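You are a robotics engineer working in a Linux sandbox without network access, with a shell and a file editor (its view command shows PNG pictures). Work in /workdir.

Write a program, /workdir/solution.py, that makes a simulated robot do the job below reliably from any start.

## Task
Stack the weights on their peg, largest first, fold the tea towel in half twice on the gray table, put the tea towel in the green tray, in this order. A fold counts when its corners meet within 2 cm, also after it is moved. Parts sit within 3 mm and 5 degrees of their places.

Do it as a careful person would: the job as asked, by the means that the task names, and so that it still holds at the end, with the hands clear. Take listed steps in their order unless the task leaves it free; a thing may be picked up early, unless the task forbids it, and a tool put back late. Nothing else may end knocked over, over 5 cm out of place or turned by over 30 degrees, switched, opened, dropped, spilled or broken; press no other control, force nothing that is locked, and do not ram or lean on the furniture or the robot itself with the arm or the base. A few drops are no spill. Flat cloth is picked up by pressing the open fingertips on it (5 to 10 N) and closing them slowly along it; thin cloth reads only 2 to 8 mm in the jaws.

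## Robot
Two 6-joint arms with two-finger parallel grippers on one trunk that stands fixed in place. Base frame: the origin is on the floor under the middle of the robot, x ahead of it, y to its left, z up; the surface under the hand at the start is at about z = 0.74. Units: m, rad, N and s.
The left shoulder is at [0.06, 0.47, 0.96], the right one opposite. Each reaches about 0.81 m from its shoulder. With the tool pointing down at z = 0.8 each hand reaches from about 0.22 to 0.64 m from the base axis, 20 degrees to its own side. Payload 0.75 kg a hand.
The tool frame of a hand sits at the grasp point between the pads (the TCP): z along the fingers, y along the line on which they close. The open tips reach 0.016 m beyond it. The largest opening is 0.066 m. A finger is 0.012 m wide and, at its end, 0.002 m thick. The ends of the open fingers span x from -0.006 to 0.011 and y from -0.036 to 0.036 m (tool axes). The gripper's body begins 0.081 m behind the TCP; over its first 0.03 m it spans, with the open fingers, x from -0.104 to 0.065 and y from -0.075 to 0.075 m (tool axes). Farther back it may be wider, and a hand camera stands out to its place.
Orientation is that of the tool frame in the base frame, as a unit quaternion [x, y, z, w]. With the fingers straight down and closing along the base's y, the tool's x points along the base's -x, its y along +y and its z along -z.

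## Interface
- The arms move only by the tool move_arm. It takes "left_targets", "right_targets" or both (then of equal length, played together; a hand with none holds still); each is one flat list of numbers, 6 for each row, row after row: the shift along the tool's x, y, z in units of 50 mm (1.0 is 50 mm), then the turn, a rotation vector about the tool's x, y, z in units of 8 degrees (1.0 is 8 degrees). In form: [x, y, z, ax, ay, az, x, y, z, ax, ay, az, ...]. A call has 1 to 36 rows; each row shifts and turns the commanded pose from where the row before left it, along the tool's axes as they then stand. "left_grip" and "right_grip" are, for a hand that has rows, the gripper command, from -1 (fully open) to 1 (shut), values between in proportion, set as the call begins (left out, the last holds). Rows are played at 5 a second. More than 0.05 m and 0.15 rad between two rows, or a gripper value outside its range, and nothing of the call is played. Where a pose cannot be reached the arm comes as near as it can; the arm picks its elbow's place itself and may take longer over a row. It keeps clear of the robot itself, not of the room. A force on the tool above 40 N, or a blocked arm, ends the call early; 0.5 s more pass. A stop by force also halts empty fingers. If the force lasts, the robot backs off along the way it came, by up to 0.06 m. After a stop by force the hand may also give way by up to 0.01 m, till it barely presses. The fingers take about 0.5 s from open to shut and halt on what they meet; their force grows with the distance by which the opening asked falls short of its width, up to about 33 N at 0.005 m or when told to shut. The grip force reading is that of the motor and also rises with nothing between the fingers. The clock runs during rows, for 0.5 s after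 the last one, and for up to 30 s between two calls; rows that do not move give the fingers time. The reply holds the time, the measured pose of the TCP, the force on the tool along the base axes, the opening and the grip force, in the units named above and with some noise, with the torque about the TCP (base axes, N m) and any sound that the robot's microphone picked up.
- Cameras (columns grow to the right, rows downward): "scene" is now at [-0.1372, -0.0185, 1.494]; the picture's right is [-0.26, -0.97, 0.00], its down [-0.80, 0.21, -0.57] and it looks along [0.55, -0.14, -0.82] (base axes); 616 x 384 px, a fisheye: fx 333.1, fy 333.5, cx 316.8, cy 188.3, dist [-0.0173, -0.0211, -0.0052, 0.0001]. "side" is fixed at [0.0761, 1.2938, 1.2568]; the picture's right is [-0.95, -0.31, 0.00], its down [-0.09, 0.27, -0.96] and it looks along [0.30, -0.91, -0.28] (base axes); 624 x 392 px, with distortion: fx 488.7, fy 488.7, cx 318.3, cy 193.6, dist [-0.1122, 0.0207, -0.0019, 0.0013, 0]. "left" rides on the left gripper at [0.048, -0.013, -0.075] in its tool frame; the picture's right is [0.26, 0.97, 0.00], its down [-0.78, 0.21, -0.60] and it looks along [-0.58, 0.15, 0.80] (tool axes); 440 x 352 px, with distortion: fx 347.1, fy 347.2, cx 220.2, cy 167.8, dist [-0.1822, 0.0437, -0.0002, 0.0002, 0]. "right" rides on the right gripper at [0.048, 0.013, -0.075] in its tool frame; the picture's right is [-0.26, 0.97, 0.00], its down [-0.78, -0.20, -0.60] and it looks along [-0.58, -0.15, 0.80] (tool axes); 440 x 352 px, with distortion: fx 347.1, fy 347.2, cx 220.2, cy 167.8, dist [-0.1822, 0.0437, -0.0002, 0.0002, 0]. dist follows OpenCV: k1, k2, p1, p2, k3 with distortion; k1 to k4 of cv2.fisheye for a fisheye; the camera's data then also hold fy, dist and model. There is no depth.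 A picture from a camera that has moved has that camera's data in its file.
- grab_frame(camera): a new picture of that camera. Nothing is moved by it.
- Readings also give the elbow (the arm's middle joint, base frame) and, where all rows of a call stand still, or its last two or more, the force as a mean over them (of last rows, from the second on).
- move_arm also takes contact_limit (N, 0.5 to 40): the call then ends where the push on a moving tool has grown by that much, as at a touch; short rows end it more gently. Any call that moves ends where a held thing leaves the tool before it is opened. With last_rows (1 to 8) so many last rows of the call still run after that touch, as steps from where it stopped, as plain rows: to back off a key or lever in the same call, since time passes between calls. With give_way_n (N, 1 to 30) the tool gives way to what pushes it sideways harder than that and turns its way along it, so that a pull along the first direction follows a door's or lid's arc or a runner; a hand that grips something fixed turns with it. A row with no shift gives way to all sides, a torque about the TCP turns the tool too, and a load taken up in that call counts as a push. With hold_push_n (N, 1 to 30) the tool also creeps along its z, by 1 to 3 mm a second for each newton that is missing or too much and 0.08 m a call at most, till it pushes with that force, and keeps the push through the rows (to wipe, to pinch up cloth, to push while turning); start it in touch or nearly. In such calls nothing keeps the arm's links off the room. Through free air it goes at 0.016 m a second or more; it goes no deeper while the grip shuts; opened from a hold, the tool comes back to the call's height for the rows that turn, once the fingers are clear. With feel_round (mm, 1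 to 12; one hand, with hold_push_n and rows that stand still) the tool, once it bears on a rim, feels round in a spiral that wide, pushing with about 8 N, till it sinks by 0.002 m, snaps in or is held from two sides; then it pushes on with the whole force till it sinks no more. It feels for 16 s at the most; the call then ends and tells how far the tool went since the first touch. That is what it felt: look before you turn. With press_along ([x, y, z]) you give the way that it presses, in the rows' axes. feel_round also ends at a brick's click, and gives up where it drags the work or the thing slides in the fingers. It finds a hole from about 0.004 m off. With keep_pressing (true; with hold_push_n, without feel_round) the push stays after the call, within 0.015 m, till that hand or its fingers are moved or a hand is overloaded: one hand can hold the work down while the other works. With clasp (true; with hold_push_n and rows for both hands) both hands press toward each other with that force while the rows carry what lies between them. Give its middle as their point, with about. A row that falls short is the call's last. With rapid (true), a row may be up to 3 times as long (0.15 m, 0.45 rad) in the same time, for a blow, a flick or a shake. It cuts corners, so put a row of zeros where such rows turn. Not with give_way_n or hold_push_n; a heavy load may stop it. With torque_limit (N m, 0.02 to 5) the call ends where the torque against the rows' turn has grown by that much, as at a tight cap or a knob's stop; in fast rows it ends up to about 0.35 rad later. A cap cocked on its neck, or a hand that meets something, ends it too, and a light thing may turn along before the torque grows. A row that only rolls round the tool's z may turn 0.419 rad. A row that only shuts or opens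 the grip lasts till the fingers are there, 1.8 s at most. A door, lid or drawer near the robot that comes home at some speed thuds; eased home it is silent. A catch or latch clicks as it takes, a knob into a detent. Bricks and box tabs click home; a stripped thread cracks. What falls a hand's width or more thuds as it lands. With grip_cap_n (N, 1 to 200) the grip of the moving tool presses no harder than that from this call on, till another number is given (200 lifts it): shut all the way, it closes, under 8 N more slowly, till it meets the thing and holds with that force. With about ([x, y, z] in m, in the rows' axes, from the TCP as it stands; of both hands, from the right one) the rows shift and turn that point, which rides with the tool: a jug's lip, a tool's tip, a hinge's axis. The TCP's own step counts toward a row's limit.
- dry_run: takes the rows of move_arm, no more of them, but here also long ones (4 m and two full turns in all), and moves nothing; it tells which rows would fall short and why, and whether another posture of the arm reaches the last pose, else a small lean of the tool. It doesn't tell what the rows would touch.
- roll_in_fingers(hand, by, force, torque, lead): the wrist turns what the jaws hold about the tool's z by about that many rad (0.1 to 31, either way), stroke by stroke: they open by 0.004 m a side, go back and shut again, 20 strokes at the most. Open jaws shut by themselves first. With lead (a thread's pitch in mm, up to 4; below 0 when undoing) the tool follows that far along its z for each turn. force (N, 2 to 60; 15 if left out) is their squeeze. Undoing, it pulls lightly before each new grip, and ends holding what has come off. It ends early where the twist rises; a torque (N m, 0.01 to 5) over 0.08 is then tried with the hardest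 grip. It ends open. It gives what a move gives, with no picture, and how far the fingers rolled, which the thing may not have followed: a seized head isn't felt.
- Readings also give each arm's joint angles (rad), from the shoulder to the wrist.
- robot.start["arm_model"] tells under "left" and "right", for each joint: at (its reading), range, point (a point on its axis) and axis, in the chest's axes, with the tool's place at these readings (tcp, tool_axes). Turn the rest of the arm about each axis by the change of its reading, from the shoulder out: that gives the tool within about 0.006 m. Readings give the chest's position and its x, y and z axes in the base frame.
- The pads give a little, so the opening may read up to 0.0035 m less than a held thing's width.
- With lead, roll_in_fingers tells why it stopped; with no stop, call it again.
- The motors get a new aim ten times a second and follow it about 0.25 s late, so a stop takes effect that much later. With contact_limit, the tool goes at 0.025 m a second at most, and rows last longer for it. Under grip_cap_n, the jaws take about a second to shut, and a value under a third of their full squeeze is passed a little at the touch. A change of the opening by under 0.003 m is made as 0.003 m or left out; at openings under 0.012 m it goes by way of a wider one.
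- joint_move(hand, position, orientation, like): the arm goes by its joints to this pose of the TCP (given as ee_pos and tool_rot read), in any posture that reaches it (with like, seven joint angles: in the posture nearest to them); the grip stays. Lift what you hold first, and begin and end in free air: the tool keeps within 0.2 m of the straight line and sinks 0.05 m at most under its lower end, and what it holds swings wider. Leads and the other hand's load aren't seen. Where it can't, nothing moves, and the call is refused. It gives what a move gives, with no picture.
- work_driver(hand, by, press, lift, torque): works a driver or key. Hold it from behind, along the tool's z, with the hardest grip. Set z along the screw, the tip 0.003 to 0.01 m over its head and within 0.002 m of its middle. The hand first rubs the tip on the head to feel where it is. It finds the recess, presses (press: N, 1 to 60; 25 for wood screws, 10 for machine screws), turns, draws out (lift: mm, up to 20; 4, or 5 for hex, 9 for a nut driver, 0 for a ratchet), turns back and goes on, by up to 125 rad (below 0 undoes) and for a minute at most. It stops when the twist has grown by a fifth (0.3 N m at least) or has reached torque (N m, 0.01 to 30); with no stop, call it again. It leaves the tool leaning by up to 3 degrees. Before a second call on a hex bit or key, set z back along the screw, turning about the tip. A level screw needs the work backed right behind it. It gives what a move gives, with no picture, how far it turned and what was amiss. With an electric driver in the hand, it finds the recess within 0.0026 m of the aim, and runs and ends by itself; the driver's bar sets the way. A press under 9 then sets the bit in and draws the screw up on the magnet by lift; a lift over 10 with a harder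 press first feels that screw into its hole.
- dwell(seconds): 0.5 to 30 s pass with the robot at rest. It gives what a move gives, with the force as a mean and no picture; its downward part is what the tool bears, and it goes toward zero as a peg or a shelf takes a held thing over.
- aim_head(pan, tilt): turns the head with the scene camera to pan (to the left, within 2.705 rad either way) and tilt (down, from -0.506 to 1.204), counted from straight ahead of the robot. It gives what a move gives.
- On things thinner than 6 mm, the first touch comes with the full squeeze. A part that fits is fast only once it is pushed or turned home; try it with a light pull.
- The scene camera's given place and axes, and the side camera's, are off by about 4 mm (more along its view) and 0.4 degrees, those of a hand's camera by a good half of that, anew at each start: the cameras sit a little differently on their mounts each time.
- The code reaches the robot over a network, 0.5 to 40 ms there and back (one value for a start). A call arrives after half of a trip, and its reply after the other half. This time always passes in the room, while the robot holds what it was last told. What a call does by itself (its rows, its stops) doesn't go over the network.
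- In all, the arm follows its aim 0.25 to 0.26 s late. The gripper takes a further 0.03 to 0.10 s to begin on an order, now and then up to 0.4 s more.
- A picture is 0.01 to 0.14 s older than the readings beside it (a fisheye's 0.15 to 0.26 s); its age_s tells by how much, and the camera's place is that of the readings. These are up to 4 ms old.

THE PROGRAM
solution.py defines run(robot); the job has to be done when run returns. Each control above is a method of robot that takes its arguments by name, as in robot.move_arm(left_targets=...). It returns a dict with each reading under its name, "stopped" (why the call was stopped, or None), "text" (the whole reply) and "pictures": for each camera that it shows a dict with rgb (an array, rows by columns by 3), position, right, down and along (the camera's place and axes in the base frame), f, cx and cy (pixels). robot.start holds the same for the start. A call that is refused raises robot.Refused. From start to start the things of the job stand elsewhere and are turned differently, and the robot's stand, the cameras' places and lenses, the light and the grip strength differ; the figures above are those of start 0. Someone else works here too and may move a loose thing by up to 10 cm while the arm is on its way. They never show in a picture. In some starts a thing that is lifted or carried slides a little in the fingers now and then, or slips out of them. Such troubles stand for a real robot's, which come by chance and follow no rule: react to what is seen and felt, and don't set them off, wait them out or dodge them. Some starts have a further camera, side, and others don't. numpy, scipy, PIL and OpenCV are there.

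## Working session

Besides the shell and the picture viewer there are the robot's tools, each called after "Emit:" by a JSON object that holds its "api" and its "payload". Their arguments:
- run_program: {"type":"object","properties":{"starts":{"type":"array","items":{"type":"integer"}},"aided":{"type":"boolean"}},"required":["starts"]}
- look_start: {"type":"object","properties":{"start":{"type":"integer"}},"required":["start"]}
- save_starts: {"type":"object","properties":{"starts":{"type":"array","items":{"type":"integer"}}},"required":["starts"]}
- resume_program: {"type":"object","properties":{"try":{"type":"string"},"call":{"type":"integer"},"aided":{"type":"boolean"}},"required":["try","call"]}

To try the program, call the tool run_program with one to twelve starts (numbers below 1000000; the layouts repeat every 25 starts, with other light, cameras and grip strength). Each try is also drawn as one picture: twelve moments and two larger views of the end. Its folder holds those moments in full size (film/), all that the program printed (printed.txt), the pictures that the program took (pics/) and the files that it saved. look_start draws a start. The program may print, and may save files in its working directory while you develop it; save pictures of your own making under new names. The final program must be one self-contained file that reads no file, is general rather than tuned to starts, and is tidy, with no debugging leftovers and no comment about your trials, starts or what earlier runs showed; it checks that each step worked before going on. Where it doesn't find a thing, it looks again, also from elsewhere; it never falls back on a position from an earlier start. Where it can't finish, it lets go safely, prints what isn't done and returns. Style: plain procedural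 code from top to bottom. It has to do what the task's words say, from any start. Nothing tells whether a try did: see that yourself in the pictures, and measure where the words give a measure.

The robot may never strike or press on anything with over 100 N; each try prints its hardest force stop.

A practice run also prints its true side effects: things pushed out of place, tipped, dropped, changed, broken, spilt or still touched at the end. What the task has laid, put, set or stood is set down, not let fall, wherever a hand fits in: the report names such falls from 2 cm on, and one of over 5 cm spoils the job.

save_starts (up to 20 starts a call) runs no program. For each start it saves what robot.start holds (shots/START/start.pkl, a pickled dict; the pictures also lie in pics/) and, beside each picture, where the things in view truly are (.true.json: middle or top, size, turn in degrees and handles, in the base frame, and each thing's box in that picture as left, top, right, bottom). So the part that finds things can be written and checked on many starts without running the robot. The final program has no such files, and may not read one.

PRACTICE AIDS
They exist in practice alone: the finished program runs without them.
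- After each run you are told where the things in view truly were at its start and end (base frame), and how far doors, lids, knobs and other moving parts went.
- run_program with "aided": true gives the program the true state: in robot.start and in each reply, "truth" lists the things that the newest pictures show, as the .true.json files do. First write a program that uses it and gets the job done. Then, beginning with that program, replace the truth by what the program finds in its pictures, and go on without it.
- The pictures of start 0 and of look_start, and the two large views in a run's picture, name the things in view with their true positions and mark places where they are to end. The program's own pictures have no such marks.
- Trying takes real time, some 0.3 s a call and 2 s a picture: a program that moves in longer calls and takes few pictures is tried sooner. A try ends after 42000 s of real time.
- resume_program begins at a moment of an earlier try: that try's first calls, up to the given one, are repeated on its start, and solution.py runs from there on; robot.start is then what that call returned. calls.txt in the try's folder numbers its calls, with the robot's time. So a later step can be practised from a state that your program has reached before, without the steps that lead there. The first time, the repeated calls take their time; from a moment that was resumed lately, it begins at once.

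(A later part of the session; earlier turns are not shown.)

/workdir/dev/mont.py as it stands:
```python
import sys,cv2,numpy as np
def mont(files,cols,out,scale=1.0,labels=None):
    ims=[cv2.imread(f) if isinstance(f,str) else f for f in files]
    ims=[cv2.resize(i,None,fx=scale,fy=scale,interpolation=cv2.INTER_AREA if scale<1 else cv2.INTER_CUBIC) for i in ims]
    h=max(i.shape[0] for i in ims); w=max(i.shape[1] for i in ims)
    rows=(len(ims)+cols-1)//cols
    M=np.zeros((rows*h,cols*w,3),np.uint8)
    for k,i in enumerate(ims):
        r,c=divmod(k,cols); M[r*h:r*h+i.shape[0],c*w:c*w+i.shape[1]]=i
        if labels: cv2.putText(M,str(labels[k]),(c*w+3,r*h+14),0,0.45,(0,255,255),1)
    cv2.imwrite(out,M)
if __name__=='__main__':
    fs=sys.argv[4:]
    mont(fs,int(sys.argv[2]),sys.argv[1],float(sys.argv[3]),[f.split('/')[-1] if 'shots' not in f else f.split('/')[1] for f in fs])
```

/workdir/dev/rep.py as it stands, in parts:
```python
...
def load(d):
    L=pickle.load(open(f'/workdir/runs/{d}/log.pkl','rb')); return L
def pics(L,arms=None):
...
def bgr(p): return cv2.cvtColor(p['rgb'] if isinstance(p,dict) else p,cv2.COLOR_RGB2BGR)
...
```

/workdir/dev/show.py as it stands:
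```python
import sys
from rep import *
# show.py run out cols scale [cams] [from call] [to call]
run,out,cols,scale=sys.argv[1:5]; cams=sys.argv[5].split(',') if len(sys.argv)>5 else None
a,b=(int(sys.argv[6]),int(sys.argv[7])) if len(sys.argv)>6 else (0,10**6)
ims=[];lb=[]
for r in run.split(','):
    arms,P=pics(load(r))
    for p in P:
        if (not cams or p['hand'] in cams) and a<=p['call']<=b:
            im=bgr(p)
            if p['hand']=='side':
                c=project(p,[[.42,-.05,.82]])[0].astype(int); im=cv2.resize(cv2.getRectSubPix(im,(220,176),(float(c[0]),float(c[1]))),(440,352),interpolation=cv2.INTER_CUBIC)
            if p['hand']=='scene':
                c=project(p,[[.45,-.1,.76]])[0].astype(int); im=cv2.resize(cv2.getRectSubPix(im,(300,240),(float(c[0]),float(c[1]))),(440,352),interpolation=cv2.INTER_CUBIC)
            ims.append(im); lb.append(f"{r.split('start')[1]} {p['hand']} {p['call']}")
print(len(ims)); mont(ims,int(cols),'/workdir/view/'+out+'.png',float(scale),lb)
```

Emit:
{"api": "run_program", "payload": {"starts": [0,10,9,13,2,7,24,5], "aided": true}}

```text
start 0: the program ran to its end; ended at 67 s after 63 calls; force stops 0; side effects: none; picture: runs/013_start0/film.png
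truly, at the start (base frame, m): peg stand middle [0.592, 0.283, 0.795], turned -162.0 degrees; blue pattern weight middle [0.38, 0.424, 0.756], turned 70.0 degrees; orange pattern weight middle [0.428, 0.293, 0.756], turned 91.0 degrees; purple pattern weight middle [0.285, 0.287, 0.754], turned -162.0 degrees; yellow pattern weight middle [0.531, 0.411, 0.756], turned -64.0 degrees; red pattern weight middle [0.619, 0.416, 0.747], turned -62.0 degrees; tea towel middle [0.482, -0.017, 0.741], its own corners [[0.321, 0.213, 0.741], [0.322, -0.23, 0.741], [0.637, -0.24, 0.742], [0.637, 0.203, 0.741]], 100% lying open; gray table top [0.632, -0.18, 0.74], turned 90.0 degrees; linen tray top [0.487, -0.432, 0.744], turned -101.0 degrees; weights board middle [0.442, 0.338, 0.744], turned 91.0 degrees
truly, at the end (base frame, m): peg stand middle [0.592, 0.283, 0.795], turned -162.0 degrees; blue pattern weight middle [0.38, 0.424, 0.756], turned 70.0 degrees; orange pattern weight middle [0.428, 0.293, 0.756], turned 91.0 degrees; purple pattern weight middle [0.285, 0.287, 0.754], turned -162.0 degrees; yellow pattern weight middle [0.531, 0.411, 0.756], turned -64.0 degrees; red pattern weight middle [0.619, 0.416, 0.747], turned -62.0 degrees; tea towel middle [0.409, -0.064, 0.751], its own corners [[0.314, 0.058, 0.742], [0.309, 0.05, 0.742], [0.342, -0.079, 0.741], [0.366, -0.154, 0.741]], 33% lying open; gray table top [0.632, -0.18, 0.74], turned 90.0 degrees; linen tray top [0.487, -0.432, 0.744], turned -101.0 degrees; weights board middle [0.442, 0.338, 0.744], turned 91.0 degrees; green tray middle [0.487, -0.432, 0.755], turned -101.0 degrees

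start 10: the program ran to its end; ended at 66 s after 58 calls; force stops 0; side effects: none; picture: runs/013_start10/film.png
truly, at the start (base frame, m): peg stand middle [0.617, 0.24, 0.792], turned -57.0 degrees; blue pattern weight middle [0.453, 0.34, 0.756], turned 21.0 degrees; orange pattern weight middle [0.442, 0.24, 0.754], turned 91.0 degrees; purple pattern weight middle [0.294, 0.302, 0.754], turned 67.0 degrees; yellow pattern weight middle [0.615, 0.379, 0.752], turned -8.0 degrees; red pattern weight middle [0.538, 0.448, 0.753], turned -175.0 degrees; tea towel middle [0.471, -0.003, 0.741], its own corners [[0.309, 0.227, 0.741], [0.311, -0.217, 0.741], [0.627, -0.226, 0.742], [0.625, 0.217, 0.741]], 100% lying open; gray table top [0.632, -0.18, 0.74], turned 90.0 degrees; linen tray top [0.613, -0.431, 0.744], turned -102.0 degrees
truly, at the end (base frame, m): peg stand middle [0.615, 0.238, 0.792], turned -58.0 degrees; blue pattern weight middle [0.453, 0.34, 0.756], turned 21.0 degrees; orange pattern weight middle [0.442, 0.24, 0.754], turned 91.0 degrees; purple pattern weight middle [0.294, 0.302, 0.754], turned 67.0 degrees; yellow pattern weight middle [0.615, 0.379, 0.752], turned -8.0 degrees; red pattern weight middle [0.538, 0.448, 0.753], turned -175.0 degrees; tea towel middle [0.422, -0.046, 0.75], its own corners [[0.337, 0.082, 0.742], [0.328, 0.064, 0.741], [0.365, -0.063, 0.741], [0.367, -0.034, 0.744]], 32% lying open; gray table top [0.632, -0.18, 0.74], turned 90.0 degrees; linen tray top [0.613, -0.431, 0.744], turned -102.0 degrees; weights board middle [0.451, 0.343, 0.744], turned 92.0 degrees; green tray middle [0.613, -0.431, 0.755], turned -102.0 degrees

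start 9: the program ran to its end; ended at 65 s after 65 calls; force stops 0; side effects: none; picture: runs/013_start9/film.png
truly, at the start (base frame, m): peg stand middle [0.317, 0.406, 0.795], turned -172.0 degrees; blue pattern weight middle [0.456, 0.31, 0.756], turned -177.0 degrees; orange pattern weight middle [0.614, 0.393, 0.753], turned 12.0 degrees; purple pattern weight middle [0.338, 0.278, 0.756], turned -174.0 degrees; yellow pattern weight middle [0.613, 0.316, 0.753], turned -90.0 degrees; red pattern weight middle [0.427, 0.252, 0.756], turned -97.0 degrees; tea towel middle [0.479, -0.013, 0.741], its own corners [[0.314, 0.214, 0.741], [0.323, -0.229, 0.741], [0.638, -0.233, 0.742], [0.63, 0.209, 0.741]], 100% lying open; gray table top [0.632, -0.18, 0.74], turned 90.0 degrees; linen tray top [0.591, -0.407, 0.744], turned -66.0 degrees; weights board middle [0.452, 0.345, 0.744], turned 90.0 degrees
truly, at the end (base frame, m): peg stand middle [0.317, 0.406, 0.795], turned -172.0 degrees; blue pattern weight middle [0.456, 0.31, 0.756], turned -177.0 degrees; orange pattern weight middle [0.614, 0.393, 0.753], turned 12.0 degrees; purple pattern weight middle [0.338, 0.278, 0.756], turned -174.0 degrees; yellow pattern weight middle [0.613, 0.316, 0.753], turned -90.0 degrees; red pattern weight middle [0.427, 0.252, 0.756], turned -97.0 degrees; tea towel middle [0.418, -0.04, 0.748], its own corners [[0.343, 0.065, 0.742], [0.31, 0.036, 0.741], [0.294, -0.025, 0.741], [0.319, -0.043, 0.741]], 31% lying open; gray table top [0.632, -0.18, 0.74], turned 90.0 degrees; linen tray top [0.591, -0.407, 0.744], turned -66.0 degrees; weights board middle [0.452, 0.345, 0.744], turned 90.0 degrees; green tray middle [0.591, -0.407,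 0.755], turned -66.0 degrees

start 13: the program ran to its end; ended at 48 s after 40 calls; force stops 0; side effects: tea towel is still touched; picture: runs/013_start13/film.png
truly, at the start (base frame, m): peg stand middle [0.38, 0.297, 0.795], turned -177.0 degrees; blue pattern weight middle [0.484, 0.282, 0.756], turned -167.0 degrees; orange pattern weight middle [0.391, 0.135, 0.755], turned 71.0 degrees; purple pattern weight middle [0.299, 0.328, 0.756], turned 85.0 degrees; yellow pattern weight middle [0.292, 0.262, 0.756], turned -17.0 degrees; red pattern weight middle [0.565, 0.159, 0.754], turned -138.0 degrees; tea towel middle [0.421, -0.103, 0.741], its own corners [[0.259, 0.127, 0.741], [0.262, -0.316, 0.741], [0.577, -0.326, 0.742], [0.575, 0.118, 0.741]], 100% lying open; gray table top [0.582, -0.28, 0.74], turned 90.0 degrees; linen tray top [0.484, -0.544, 0.744], turned -67.0 degrees; weights board middle [0.413, 0.234, 0.744], turned 87.0 degrees
truly, at the end (base frame, m): peg stand middle [0.38, 0.297, 0.795], turned -177.0 degrees; blue pattern weight middle [0.484, 0.282, 0.756], turned -167.0 degrees; orange pattern weight middle [0.313, 0.104, 0.747], turned 123.0 degrees; red pattern weight middle [0.565, 0.159, 0.754], turned -138.0 degrees; tea towel middle [0.312, -0.067, 0.756], its own corners [[0.24, -0.052, 0.835], [0.301, -0.254, 0.742], [0.309, -0.265, 0.741], [0.175, 0.077, 0.741]], 40% lying open; gray table top [0.582, -0.28, 0.74], turned 90.0 degrees; linen tray top [0.484, -0.544, 0.744], turned -67.0 degrees; weights board middle [0.413, 0.234, 0.744], turned 87.0 degrees

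start 2: the program ran to its end; ended at 66 s after 63 calls; force stops 0; side effects: none; picture: runs/013_start2/film.png
truly, at the start (base frame, m): peg stand middle [0.672, 0.369, 0.793], turned 82.0 degrees; blue pattern weight middle [0.34, 0.391, 0.753], turned 134.0 degrees; orange pattern weight middle [0.497, 0.255, 0.756], turned -150.0 degrees; purple pattern weight middle [0.423, 0.314, 0.756], turned -87.0 degrees; yellow pattern weight middle [0.49, 0.383, 0.756], turned 88.0 degrees; red pattern weight middle [0.546, 0.4, 0.756], turned 56.0 degrees; tea towel middle [0.557, -0.019, 0.741], its own corners [[0.396, 0.211, 0.741], [0.397, -0.232, 0.741], [0.712, -0.242, 0.742], [0.712, 0.201, 0.741]], 100% lying open; gray table top [0.682, -0.18, 0.74], turned 90.0 degrees; linen tray top [0.644, -0.425, 0.744], turned -99.0 degrees; weights board middle [0.503, 0.338, 0.744], turned 88.0 degrees
truly, at the end (base frame, m): peg stand middle [0.672, 0.369, 0.793], turned 82.0 degrees; blue pattern weight middle [0.34, 0.391, 0.753], turned 134.0 degrees; orange pattern weight middle [0.497, 0.255, 0.756], turned -150.0 degrees; purple pattern weight middle [0.423, 0.314, 0.756], turned -87.0 degrees; yellow pattern weight middle [0.49, 0.383, 0.756], turned 88.0 degrees; red pattern weight middle [0.546, 0.4, 0.756], turned 56.0 degrees; tea towel middle [0.483, -0.027, 0.749], its own corners [[0.424, 0.094, 0.742], [0.346, 0.013, 0.741], [0.334, -0.008, 0.741], [0.419, 0.056, 0.742]], 33% lying open; gray table top [0.682, -0.18, 0.74], turned 90.0 degrees; linen tray top [0.644, -0.425, 0.744], turned -99.0 degrees; weights board middle [0.503, 0.338, 0.744], turned 88.0 degrees; green tray middle [0.644, -0.425, 0.755], turned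 -99.0 degrees

start 7: the program ran to its end; ended at 60 s after 57 calls; force stops 0; side effects: none; picture: runs/013_start7/film.png
truly, at the start (base frame, m): peg stand middle [0.614, 0.397, 0.793], turned 98.0 degrees; blue pattern weight middle [0.425, 0.473, 0.756], turned -80.0 degrees; orange pattern weight middle [0.384, 0.398, 0.756], turned 10.0 degrees; purple pattern weight middle [0.352, 0.486, 0.756], turned -63.0 degrees; yellow pattern weight middle [0.485, 0.329, 0.752], turned 12.0 degrees; red pattern weight middle [0.546, 0.526, 0.756], turned 92.0 degrees; tea towel middle [0.471, 0.097, 0.741], its own corners [[0.309, 0.327, 0.741], [0.311, -0.116, 0.741], [0.627, -0.126, 0.742], [0.625, 0.318, 0.741]], 100% lying open; gray table top [0.632, -0.08, 0.74], turned 90.0 degrees; linen tray top [0.494, -0.308, 0.744], turned -109.0 degrees; weights board middle [0.446, 0.438, 0.744], turned 92.0 degrees
truly, at the end (base frame, m): peg stand middle [0.614, 0.397, 0.793], turned 99.0 degrees; blue pattern weight middle [0.425, 0.473, 0.756], turned -80.0 degrees; orange pattern weight middle [0.384, 0.398, 0.756], turned 10.0 degrees; purple pattern weight middle [0.352, 0.486, 0.756], turned -63.0 degrees; yellow pattern weight middle [0.482, 0.327, 0.752], turned 0.0 degrees; red pattern weight middle [0.546, 0.526, 0.756], turned 92.0 degrees; tea towel middle [0.443, -0.022, 0.75], its own corners [[0.406, 0.084, 0.742], [0.324, 0.048, 0.742], [0.316, 0.046, 0.741], [0.401, 0.04, 0.741]], 28% lying open; gray table top [0.632, -0.08, 0.74], turned 90.0 degrees; linen tray top [0.535, -0.321, 0.744], turned -115.0 degrees; green tray middle [0.535, -0.321, 0.755], turned -115.0 degrees; weights board middle [0.446,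 0.438, 0.744], turned 92.0 degrees

start 24: the program ran to its end; ended at 66 s after 63 calls; force stops 0; side effects: none; picture: runs/013_start24/film.png
truly, at the start (base frame, m): peg stand middle [0.591, 0.307, 0.795], turned 87.0 degrees; blue pattern weight middle [0.301, 0.292, 0.756], turned 16.0 degrees; orange pattern weight middle [0.465, 0.177, 0.756], turned 170.0 degrees; purple pattern weight middle [0.366, 0.218, 0.756], turned 107.0 degrees; yellow pattern weight middle [0.292, 0.181, 0.755], turned -12.0 degrees; red pattern weight middle [0.578, 0.192, 0.756], turned 101.0 degrees; tea towel middle [0.466, -0.12, 0.741], its own corners [[0.305, 0.11, 0.741], [0.306, -0.333, 0.741], [0.622, -0.343, 0.742], [0.62, 0.1, 0.741]], 100% lying open; gray table top [0.632, -0.28, 0.74], turned 90.0 degrees; linen tray top [0.553, -0.553, 0.744], turned -90.0 degrees; weights board middle [0.447, 0.244, 0.744], turned 89.0 degrees
truly, at the end (base frame, m): peg stand middle [0.591, 0.307, 0.795], turned 87.0 degrees; blue pattern weight middle [0.301, 0.292, 0.756], turned 16.0 degrees; orange pattern weight middle [0.465, 0.177, 0.756], turned 170.0 degrees; purple pattern weight middle [0.366, 0.218, 0.756], turned 107.0 degrees; yellow pattern weight middle [0.292, 0.181, 0.755], turned -12.0 degrees; red pattern weight middle [0.578, 0.192, 0.756], turned 101.0 degrees; tea towel middle [0.439, -0.022, 0.746], its own corners [[0.376, 0.073, 0.742], [0.309, 0.043, 0.741], [0.338, 0.049, 0.741], [0.358, 0.026, 0.741]], 29% lying open; gray table top [0.632, -0.28, 0.74], turned 90.0 degrees; linen tray top [0.553, -0.553, 0.744], turned -90.0 degrees; weights board middle [0.447, 0.244, 0.744], turned 89.0 degrees; green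 tray middle [0.553, -0.553, 0.755], turned -90.0 degrees

start 5: the program ran to its end; ended at 62 s after 57 calls; force stops 0; side effects: none; picture: runs/013_start5/film.png
truly, at the start (base frame, m): peg stand middle [0.636, 0.272, 0.795], turned -80.0 degrees; blue pattern weight middle [0.335, 0.278, 0.753], turned -98.0 degrees; orange pattern weight middle [0.522, 0.19, 0.754], turned 65.0 degrees; purple pattern weight middle [0.47, 0.297, 0.756], turned 167.0 degrees; yellow pattern weight middle [0.568, 0.359, 0.756], turned -22.0 degrees; red pattern weight middle [0.376, 0.19, 0.752], turned -35.0 degrees; tea towel middle [0.521, -0.053, 0.741], its own corners [[0.359, 0.177, 0.741], [0.361, -0.267, 0.741], [0.677, -0.276, 0.742], [0.675, 0.167, 0.741]], 100% lying open; gray table top [0.682, -0.23, 0.74], turned 90.0 degrees; linen tray top [0.599, -0.489, 0.744], turned -84.0 degrees
truly, at the end (base frame, m): peg stand middle [0.636, 0.272, 0.795], turned -80.0 degrees; blue pattern weight middle [0.335, 0.278, 0.753], turned -98.0 degrees; orange pattern weight middle [0.522, 0.19, 0.754], turned 65.0 degrees; purple pattern weight middle [0.47, 0.297, 0.756], turned 167.0 degrees; yellow pattern weight middle [0.568, 0.359, 0.756], turned -22.0 degrees; red pattern weight middle [0.376, 0.19, 0.752], turned -35.0 degrees; tea towel middle [0.461, -0.016, 0.75], its own corners [[0.412, 0.109, 0.742], [0.325, -0.003, 0.741], [0.336, 0.04, 0.741], [0.392, 0.085, 0.741]], 30% lying open; gray table top [0.682, -0.23, 0.74], turned 90.0 degrees; linen tray top [0.599, -0.489, 0.744], turned -84.0 degrees; weights board middle [0.502, 0.295, 0.744], turned 90.0 degrees; green tray middle [0.599, -0.489, 0.755], turned -84.0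 degrees
```

```bash
cd /workdir && for s in 0 10 9 13 2 7 24 5; do echo == $s; grep -v "over\|real\|turned\|down" runs/013_start$s/out.txt | sed 's/, / /g; s/  */ /g' | cut -c1-190 ; done
```

```text
== 0
[4 8s] press l [477.9 173.3 2.4] t-0.2,0.1 w44.0 F[ 3.8 -1.9 13. ] | r [ 480. -200.4 2.7] t0.0,-0.0 w44.0 F[ 2.4 1.5 11.5] |
[11 20s] shut l [477.9 173.3 2.4] t0.0,0.1 w4.1 F[ 1.9 -0.5 12.8] | r [ 479.6 -200.5 2.7] t0.0,-0.0 w5.6 F[ 2. 0.5 13.6] |
[19 33s] fold1 ([[-4 13 0] [-6 13 1]] [[270 201 1] [266 -241 2] [272 -254 1] [274 188 1]] 0.757 0.52) [65.9 65.5]
[22 41s] press l [288.2 -29.4 6.9] t-0.5,-32.8 w45.9 F[ 0.5 2.5 10.5] | r [403.6 -27.9 2.3] t-0.4,-0.3 w45.5 F[ 0.1 -0.2 7.7] |
[30 47s] [call 30 stopped: stopped in row 1 (right hand): the held thing left the tool; the commanded pose is now the measured one]
[33 48s] shut l [288.3 -30.8 7.4] t-0.6,-32.9 w1.9 F[ 0.1 -0.1 2.6] | r [402.9 -28.4 2.5] t-0.7,-0.1 w1.9 F[2.5 3. 2.6] |
[37 48s] shut ([[-18 0 0] [-19 22 0]] [[256 176 1] [273 -229 1] [292 -251 1] [274 176 1]] 0.759 0.48) [1.9 1.9]
[42 50s] half ([[-19 -1 0] [-18 22 0]] [[252 160 1] [273 -204 1] [291 -226 1] [271 161 1]] 0.823 0.44) [1.9 1.9]
[47 53s] up ([[-199 -2 36] [-98 51 37]] [[230 -18 37] [252 -26 38] [350 -77 1] [429 -16 1]] 1.002 0.13) [1.9 1.9]
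[63 67s] fold2 ([[-52 212 1] [-33 129 1]] [[314 58 2] [309 50 2] [342 -79 1] [366 -154 1]] 0.785 0.33) [50.0 50.3]
== 10
[4 9s] press l [464.9 188.7 -0.2] t-0.1,0.5 w44.1 F[ 0.9 -1.2 12.1] | r [ 467.1 -188.5 2.6] t0.4,-0.0 w44.3 F[-2. -0.6 11.1] |
[5 15s] shut l [463.1 188. -0.6] t-0.4,0.6 w6.1 F[ 0.2 -2.3 16. ] | r [ 466.2 -188.4 2.3] t0.6,0.1 w6.7 F[-2.3 -0.2 10.7] |
[13 28s] fold1 ([[-11 10 0] [-4 10 1]] [[279 210 1] [274 -232 2] [278 -242 1] [290 200 1]] 0.757 0.52) [65.7 66.1]
[16 36s] press l [297.1 -18.9 4.6] t-0.5,-32.5 w55.4 F[-1.1 4.9 17.1] | r [414.2 -16.4 2.2] t-0.4,-0.2 w56.0 F[ 3.9 4. 16.1] |
[23 40s] [call 23 stopped: stopped in row 1 (right hand): the held thing left the tool; the commanded pose is now the measured one]
[28 48s] shut l [297.3 -19.7 5.5] t-0.5,-32.6 w2.0 F[0.9 0.6 1. ] | r [413.9 -15.6 3.1] t-0.4,-0.3 w5.0 F[3. 2.4 2.9] |
[32 48s] shut ([[-21 0 0] [-13 19 0]] [[276 191 1] [287 -219 1] [300 -238 1] [297 191 1]] 0.759 0.49) [2.0 5.0]
[37 51s] half ([[-35 -9 0] [-14 14 0]] [[258 161 1] [290 -195 1] [304 -209 1] [293 170 1]] 0.829 0.44) [2.0 2.0]
[42 53s] up ([[-123 -27 38] [-126 20 41]] [[227 -29 39] [247 -38 42] [373 -58 1] [350 -2 1]] 1.002 0.11) [2.0 2.0]
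[58 66s] fold2 ([[-30 116 -2] [-37 127 0]] [[337 82 2] [328 64 1] [365 -63 1] [367 -34 4]] 0.778 0.32) [49.9 50.0]
== 9
[4 9s] press l [467.5 177.8 -1. ] t-0.5,0.2 w44.2 F[ 6. -2.6 13.6] | r [ 481.2 -193.7 4. ] t-0.2,-0.4 w43.6 F[-1.7 -1.4 12.6] |
[11 16s] shut l [464.7 178.5 -1.5] t-0.9,0.5 w2.4 F[ 2.3 -1.9 15.7] | r [ 480. -192.7 3.7] t-0.2,-0.4 w2.0 F[-0.1 -0.1 12.1] |
[19 29s] fold1 ([[0 13 0] [-1 12 1]] [[277 204 1] [262 -238 2] [263 -250 1] [277 191 1]] 0.755 0.53) [65.8 66.0]
[22 37s] press l [286.6 -24.9 4.5] t-0.6,-32.7 w65.6 F[-1.2 3.2 12.5] | r [405. -21.1 3.4] t0.0,-0.3 w66.0 F[ 1.1 1.2 12.8] |
[32 46s] [call 32 stopped: stopped in row 1 (right hand): the held thing left the tool; the commanded pose is now the measured one]
[35 47s] shut l [288.6 -26.5 4.7] t-0.6,-32.9 w10.2 F[ 0.8 -2.4 2. ] | r [405.1 -20.7 3.3] t0.1,-0.3 w3.6 F[-1.3 -1.2 4.6] |
[39 47s] shut ([[-4 9 0] [-3 15 2]] [[274 176 1] [275 -217 3] [278 -232 1] [278 167 1]] 0.758 0.47) [10.2 3.6]
[44 49s] half ([[-11 6 0] [-2 15 2]] [[266 152 1] [273 -199 3] [275 -214 1] [277 146 1]] 0.825 0.41) [10.2 3.4]
[49 52s] up ([[-67 12 26] [-34 9 31]] [[229 0 54] [258 -37 38] [292 -46 7] [296 -12 28]] 0.999 0.08) [10.0 3.4]
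[65 65s] fold2 ([[24 108 1] [16 61 0]] [[343 65 2] [310 36 1] [294 -25 1] [319 -43 1]] 0.77 0.31) [50.0 50.4]
== 13
[4 9s] press l [416.7 88.9 3.1] t0.1,0.1 w44.2 F[ 0.9 -2.4 11.9] | r [ 417.2 -287.5 2.2] t0.3,-0.1 w44.2 F[ 0.7 -0.2 11.7] |
[5 14s] shut l [417.2 89.4 3.1] t0.1,0.1 w7.0 F[ 0.4 -2.3 13.5] | r [ 416.9 -287.4 2.1] t0.3,-0.0 w1.8 F[ 2. 0.5 12.4] |
[8 25s] [call 8 left hand out of reach approached as far as the arm can: row 1 (row 1: the arm can't take that pose from this posture; short by 0.0 m and 0.052 rad)]
[9 28s] [call 9 left hand out of reach approached as far as the arm can: row 10 (row 10: the arm would meet the robot's body; short by 0.014 m and 0.0 rad)]
[13 28s] fold1 ([[-34 7 0] [-8 11 1]] [[178 166 1] [301 -254 2] [309 -265 1] [212 159 1]] 0.779 0.47) [66.0 65.8]
[14 29s] [call 14 left hand out of reach approached as far as the arm can: row 1 (row 1: the arm would meet the robot's body; short by 0.009 m and 0.052 rad)]
[15 30s] [call 15 left hand out of reach approached as far as the arm can: row 1 (row 1: the arm would meet the robot's body; short by 0.016 m and 0.052 rad)]
[16 31s] press l [235.6 149.7 23.8] t-0.5,1.7 w66.0 F[ 2.9 -3.4 -0.6] | r [ 249.2 -230.9 48. ] t0.5,1.2 w65.8 F[-0.4 0. 0.8] |
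[17 32s] press l [235.4 150.1 23.8] t-0.5,1.7 w66.0 F[ 1.4 -2.9 -1.7] | r [ 248.6 -231.7 46.6] t0.5,1.5 w65.8 F[-0.7 0.4 1. ] |
[18 34s] press l [235.3 150.2 23.9] t-0.5,1.7 w66.0 F[ 1.5 -2.3 -1.8] | r [ 247.5 -233.3 44.7] t0.7,1.7 w65.8 F[0.7 0.8 2.2] |
[31 43s] shut l [234.1 150.6 25. ] t-0.7,1.6 w2.3 F[-0.6 -0.1 -1. ] | r [ 246.1 -234.4 43. ] t1.1,2.1 w0.0 F[ 0.4 -0.5 0.5] |
[35 43s] shut ([[-29 11 1] [-9 11 1]] [[185 169 2] [301 -254 2] [310 -265 1] [214 158 1]] 0.779 0.48) [2.3 0.0]
[40 48s] half ([[65 -129 94] [-8 11 1]] [[240 -52 95] [301 -254 2] [309 -265 1] [175 77 1]] 0.847 0.4) [2.3 0.0]
== 2
[4 8s] press l [553.2 171.6 1.6] t-0.1,0.3 w43.8 F[ 2.8 -1.5 16.8] | r [ 554.3 -203.5 1.5] t0.2,0.2 w43.8 F[ 5.2 3.6 15.7] |
[11 20s] shut l [553. 172.1 1.5] t-0.6,0.3 w2.6 F[-4. 2. 14.3] | r [ 552.4 -203.7 1.5] t0.7,0.5 w3.8 F[-0.2 -0.6 14.4] |
[19 34s] fold1 ([[-1 19 0] [-26 18 0]] [[319 201 1] [313 -241 1] [339 -259 1] [320 182 1]] 0.757 0.54) [65.6 65.9]
[22 40s] press l [332.8 -24.4 4. ] t0.3,-30.2 w45.8 F[ 1.4 -1.4 12.6] | r [465.9 -33.4 2.7] t-0.1,-30.2 w45.4 F[ 4.5 1.3 10.4] |
[33 47s] shut l [350.7 -23.6 4. ] t-0.2,-29.9 w6.4 F[-4.5 4.1 14.6] | r [446.7 -31.1 2.7] t0.3,-30.3 w4.5 F[ 5.6 3.3 14.1] |
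[37 47s] shut ([[1 19 0] [-29 20 0]] [[330 194 1] [320 -233 1] [349 -253 1] [329 175 1]] 0.764 0.49) [6.4 4.5]
[42 49s] half ([[1 19 0] [-28 20 0]] [[339 173 1] [319 -215 1] [347 -235 1] [338 154 1]] 0.817 0.43) [6.1 2.6]
[47 53s] up ([[-29 3 2] [-20 7 19]] [[229 31 64] [282 -47 60] [302 -54 41] [258 28 62]] 1.002 0.12) [6.1 2.6]
[63 66s] fold2 ([[5 38 0] [12 21 0]] [[424 94 2] [346 13 1] [334 -8 1] [419 56 2]] 0.782 0.33) [49.9 49.9]
== 7
[4 9s] press l [463.4 288.6 -0.7] t-0.5,0.2 w44.3 F[ 1.2 -2.1 12.9] | r [468.9 -87.2 2. ] t0.2,-0.0 w44.0 F[-0.2 -1.3 13.8] |
[5 14s] shut l [462.9 289.1 -0.7] t-0.6,0.4 w4.3 F[ 1.9 -0.6 9.9] | r [468.9 -87.2 2.1] t0.1,-0.1 w5.9 F[ 2.4 2.2 14.2] |
[13 28s] fold1 ([[-2 14 0] [-4 14 1]] [[274 203 1] [267 -239 2] [271 -253 1] [276 189 1]] 0.755 0.52) [66.0 66.0]
[16 34s] press l [281.6 -18.5 0.4] t0.2,-30.0 w46.2 F[ 1.5 -1.6 9.3] | r [415.5 -28.9 5. ] t0.2,-30.3 w45.6 F[ 0.7 -1.4 12.8] |
[27 41s] shut l [296.4 -16.1 0.8] t-0.3,-29.5 w5.6 F[-3.3 3.4 13.2] | r [396.7 -25.8 4.5] t0.1,-30.2 w4.7 F[ 3.7 5. 14. ] |
[31 41s] shut ([[2 20 0] [-3 14 1]] [[274 198 1] [267 -226 2] [270 -240 1] [272 178 1]] 0.77 0.48) [5.6 4.7]
[36 44s] half ([[2 19 0] [-2 15 2]] [[287 177 1] [258 -203 3] [260 -218 1] [285 158 1]] 0.833 0.42) [2.5 2.5]
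[41 47s] up ([[-47 11 16] [-11 0 19]] [[240 30 59] [247 -64 71] [258 -64 52] [287 19 43]] 1.007 0.13) [2.5 2.5]
[57 60s] fold2 ([[5 44 1] [8 2 1]] [[406 84 2] [324 48 2] [316 46 1] [401 40 1]] 0.793 0.28) [49.6 49.9]
== 24
[4 9s] press l [462.5 70.1 2. ] t0.2,0.2 w44.0 F[ 1.5 -1. 15. ] | r [ 461.1 -303.4 -0.2] t0.4,0.3 w44.2 F[ 0.9 0.8 10.4] |
[11 20s] shut l [460.6 69.9 1.8] t0.0,0.2 w6.7 F[ 2.7 -1.4 17.3] | r [ 460.2 -303. 0. ] t0.6,0.2 w4.5 F[ 0.2 0.3 11.2] |
[19 34s] fold1 ([[-2 13 4] [-1 13 1]] [[269 161 5] [272 -281 2] [273 -294 1] [271 148 1]] 0.756 0.53) [66.0 65.5]
[22 40s] press l [280.4 -60.6 4.3] t-0.1,-37.3 w46.0 F[-0.6 -1.1 15.8] | r [413.7 -69.4 2.7] t0.4,-22.5 w45.5 F[ 1. 2.6 10.7] |
[33 48s] shut l [297.5 -61. 4.4] t0.4,-37.0 w2.7 F[-3. 4. 15.5] | r [395.9 -69.9 2.8] t0.4,-22.8 w2.5 F[ 4.1 4.1 13.6] |
[37 48s] shut ([[-3 15 0] [0 10 1]] [[269 150 1] [265 -263 2] [265 -273 1] [272 135 1]] 0.768 0.47) [2.7 2.5]
[42 50s] half ([[-2 14 0] [1 11 1]] [[291 132 1] [253 -230 2] [252 -241 1] [293 118 1]] 0.826 0.41) [2.7 2.5]
[47 53s] up ([[-43 -6 14] [0 -1 12]] [[259 10 60] [242 -43 73] [242 -42 61] [302 16 46]] 1.007 0.12) [2.7 2.5]
[63 66s] fold2 ([[18 47 1] [-29 -6 0]] [[376 73 2] [309 43 1] [338 49 1] [358 26 1]] 0.769 0.29) [50.3 50.0]
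== 5
[4 10s] press l [519.1 141. 1.9] t-0.1,0.5 w44.0 F[ 2.4 -2.7 19.1] | r [ 515.2 -236.2 1.2] t0.1,0.0 w44.0 F[ 3.3 1.3 12. ] |
[5 15s] shut l [520. 141.2 1.9] t-0.0,0.6 w2.5 F[-2.7 1. 13.9] | r [ 514.2 -235. 0.8] t0.2,-0.0 w6.5 F[ 1.5 -0.3 16.7] |
[13 29s] fold1 ([[-4 5 1] [32 4 2]] [[307 199 2] [323 -241 3] [291 -245 1] [311 194 1]] 0.763 0.54) [66.0 66.0]
[16 36s] press l [320.3 -16.9 5.8] t0.5,-37.2 w46.0 F[-1.5 3.1 16.2] | r [450.2 -27.1 3.4] t0.6,-22.4 w45.7 F[ 2.1 -0.8 13.2] |
[27 43s] shut l [337.8 -17.1 5.5] t1.0,-37.0 w6.3 F[-4.4 2.9 16.4] | r [434.1 -28.6 3.8] t0.1,-22.6 w4.7 F[ 5.7 3.7 15.5] |
[31 43s] shut ([[-4 5 1] [32 0 2]] [[301 187 2] [323 -225 3] [291 -225 1] [305 182 1]] 0.761 0.47) [6.3 4.7]
[36 45s] half ([[-3 5 1] [31 -3 2]] [[301 170 2] [317 -195 3] [286 -192 1] [304 165 1]] 0.825 0.41) [2.7 2.0]
[41 48s] up ([[-22 -4 15] [38 0 3]] [[203 15 85] [281 -53 59] [243 -53 56] [225 19 70]] 1.001 0.13) [2.7 2.0]
[57 62s] fold2 ([[20 24 1] [-11 -43 0]] [[412 109 2] [325 -3 1] [336 40 1] [392 85 1]] 0.796 0.3) [50.3 49.5]
```

```bash
cd /workdir/dev && python3 show.py 013_start9,013_start2,013_start7,013_start24,013_start5 a 8 0.5 side
```

```text
40
```

View /workdir/view/a.png

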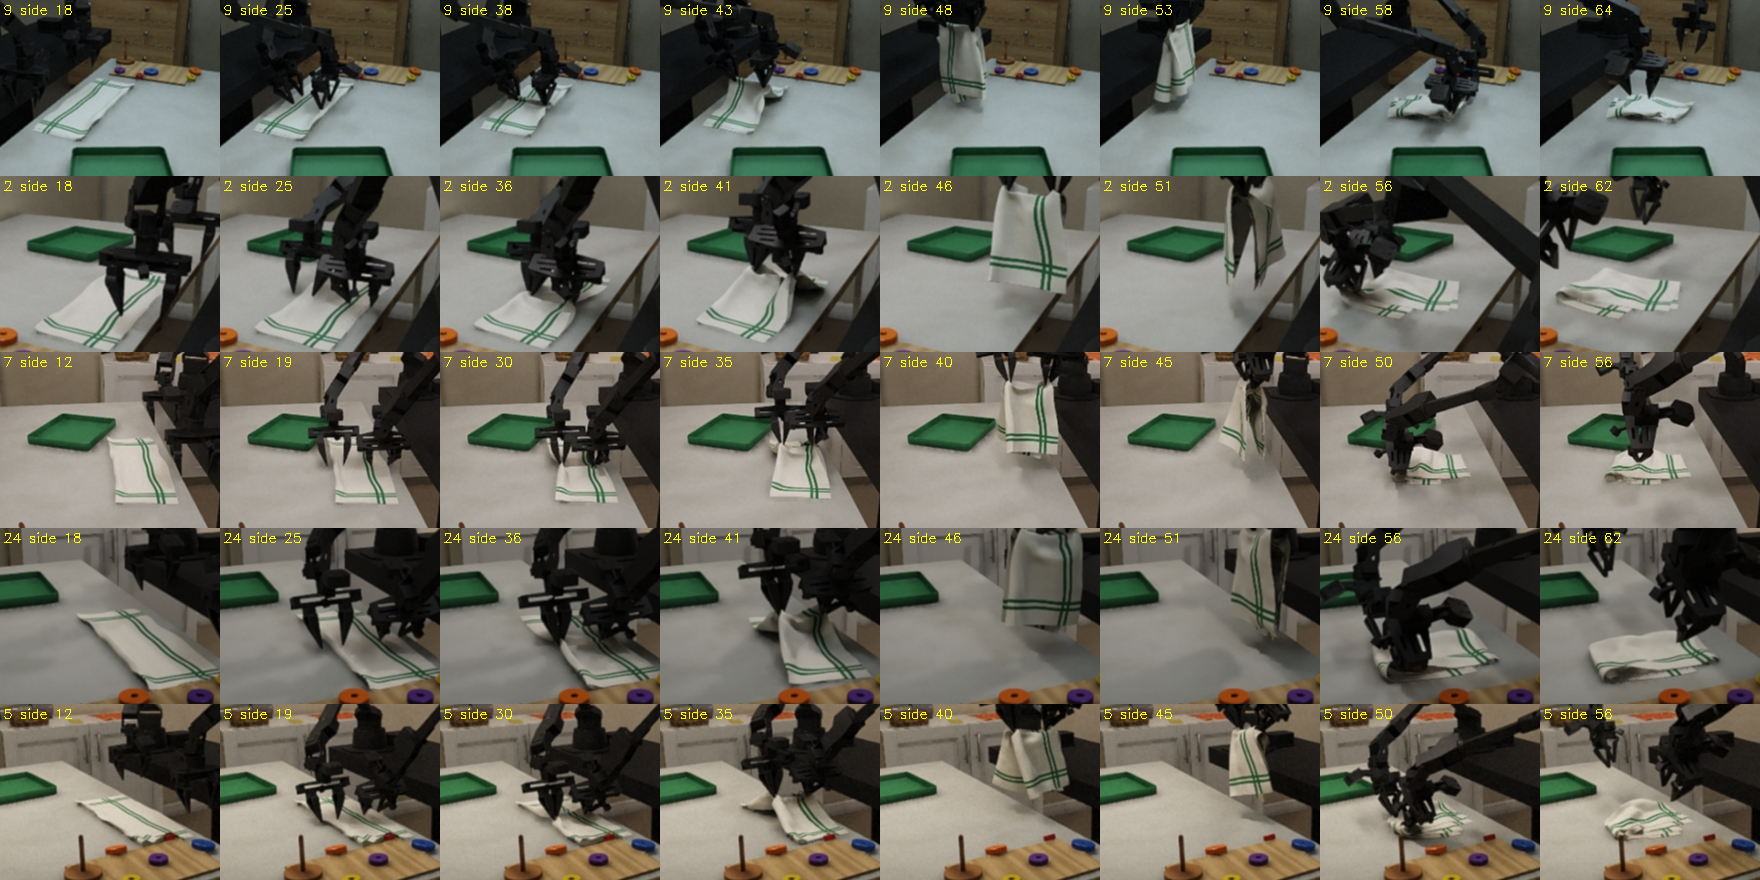

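```bash
cd /workdir/dev
python3 - <<'E'
from rep import *
ims=[];lb=[]
for r,cs in(('013_start2',(23,31,34,24,32,35)),('013_start7',(17,25,28,18,26,29)),('013_start24',(23,31,34,24,32,35)),('013_start5',(17,25,28,18,26,29))):
    arms,P=pics(load(r)); d={p['call']:p for p in P}
    for c in cs: ims.append(bgr(d[c])[40:300,60:380]); lb.append(f"{r[9:]} {d[c]['hand']} {c}")
for r in('012_start0','012_start24'):
    arms,P=pics(load(r)); Q=[p for p in P if p['hand']=='right' and 28<p['call']<41]
    for p in Q[-3:]: ims.append(bgr(p)[40:300,60:380]); lb.append(f"{r} {p['call']}")
mont(ims,6,'../view/a.png',0.9,lb)
E
```

```text
(no output)
```

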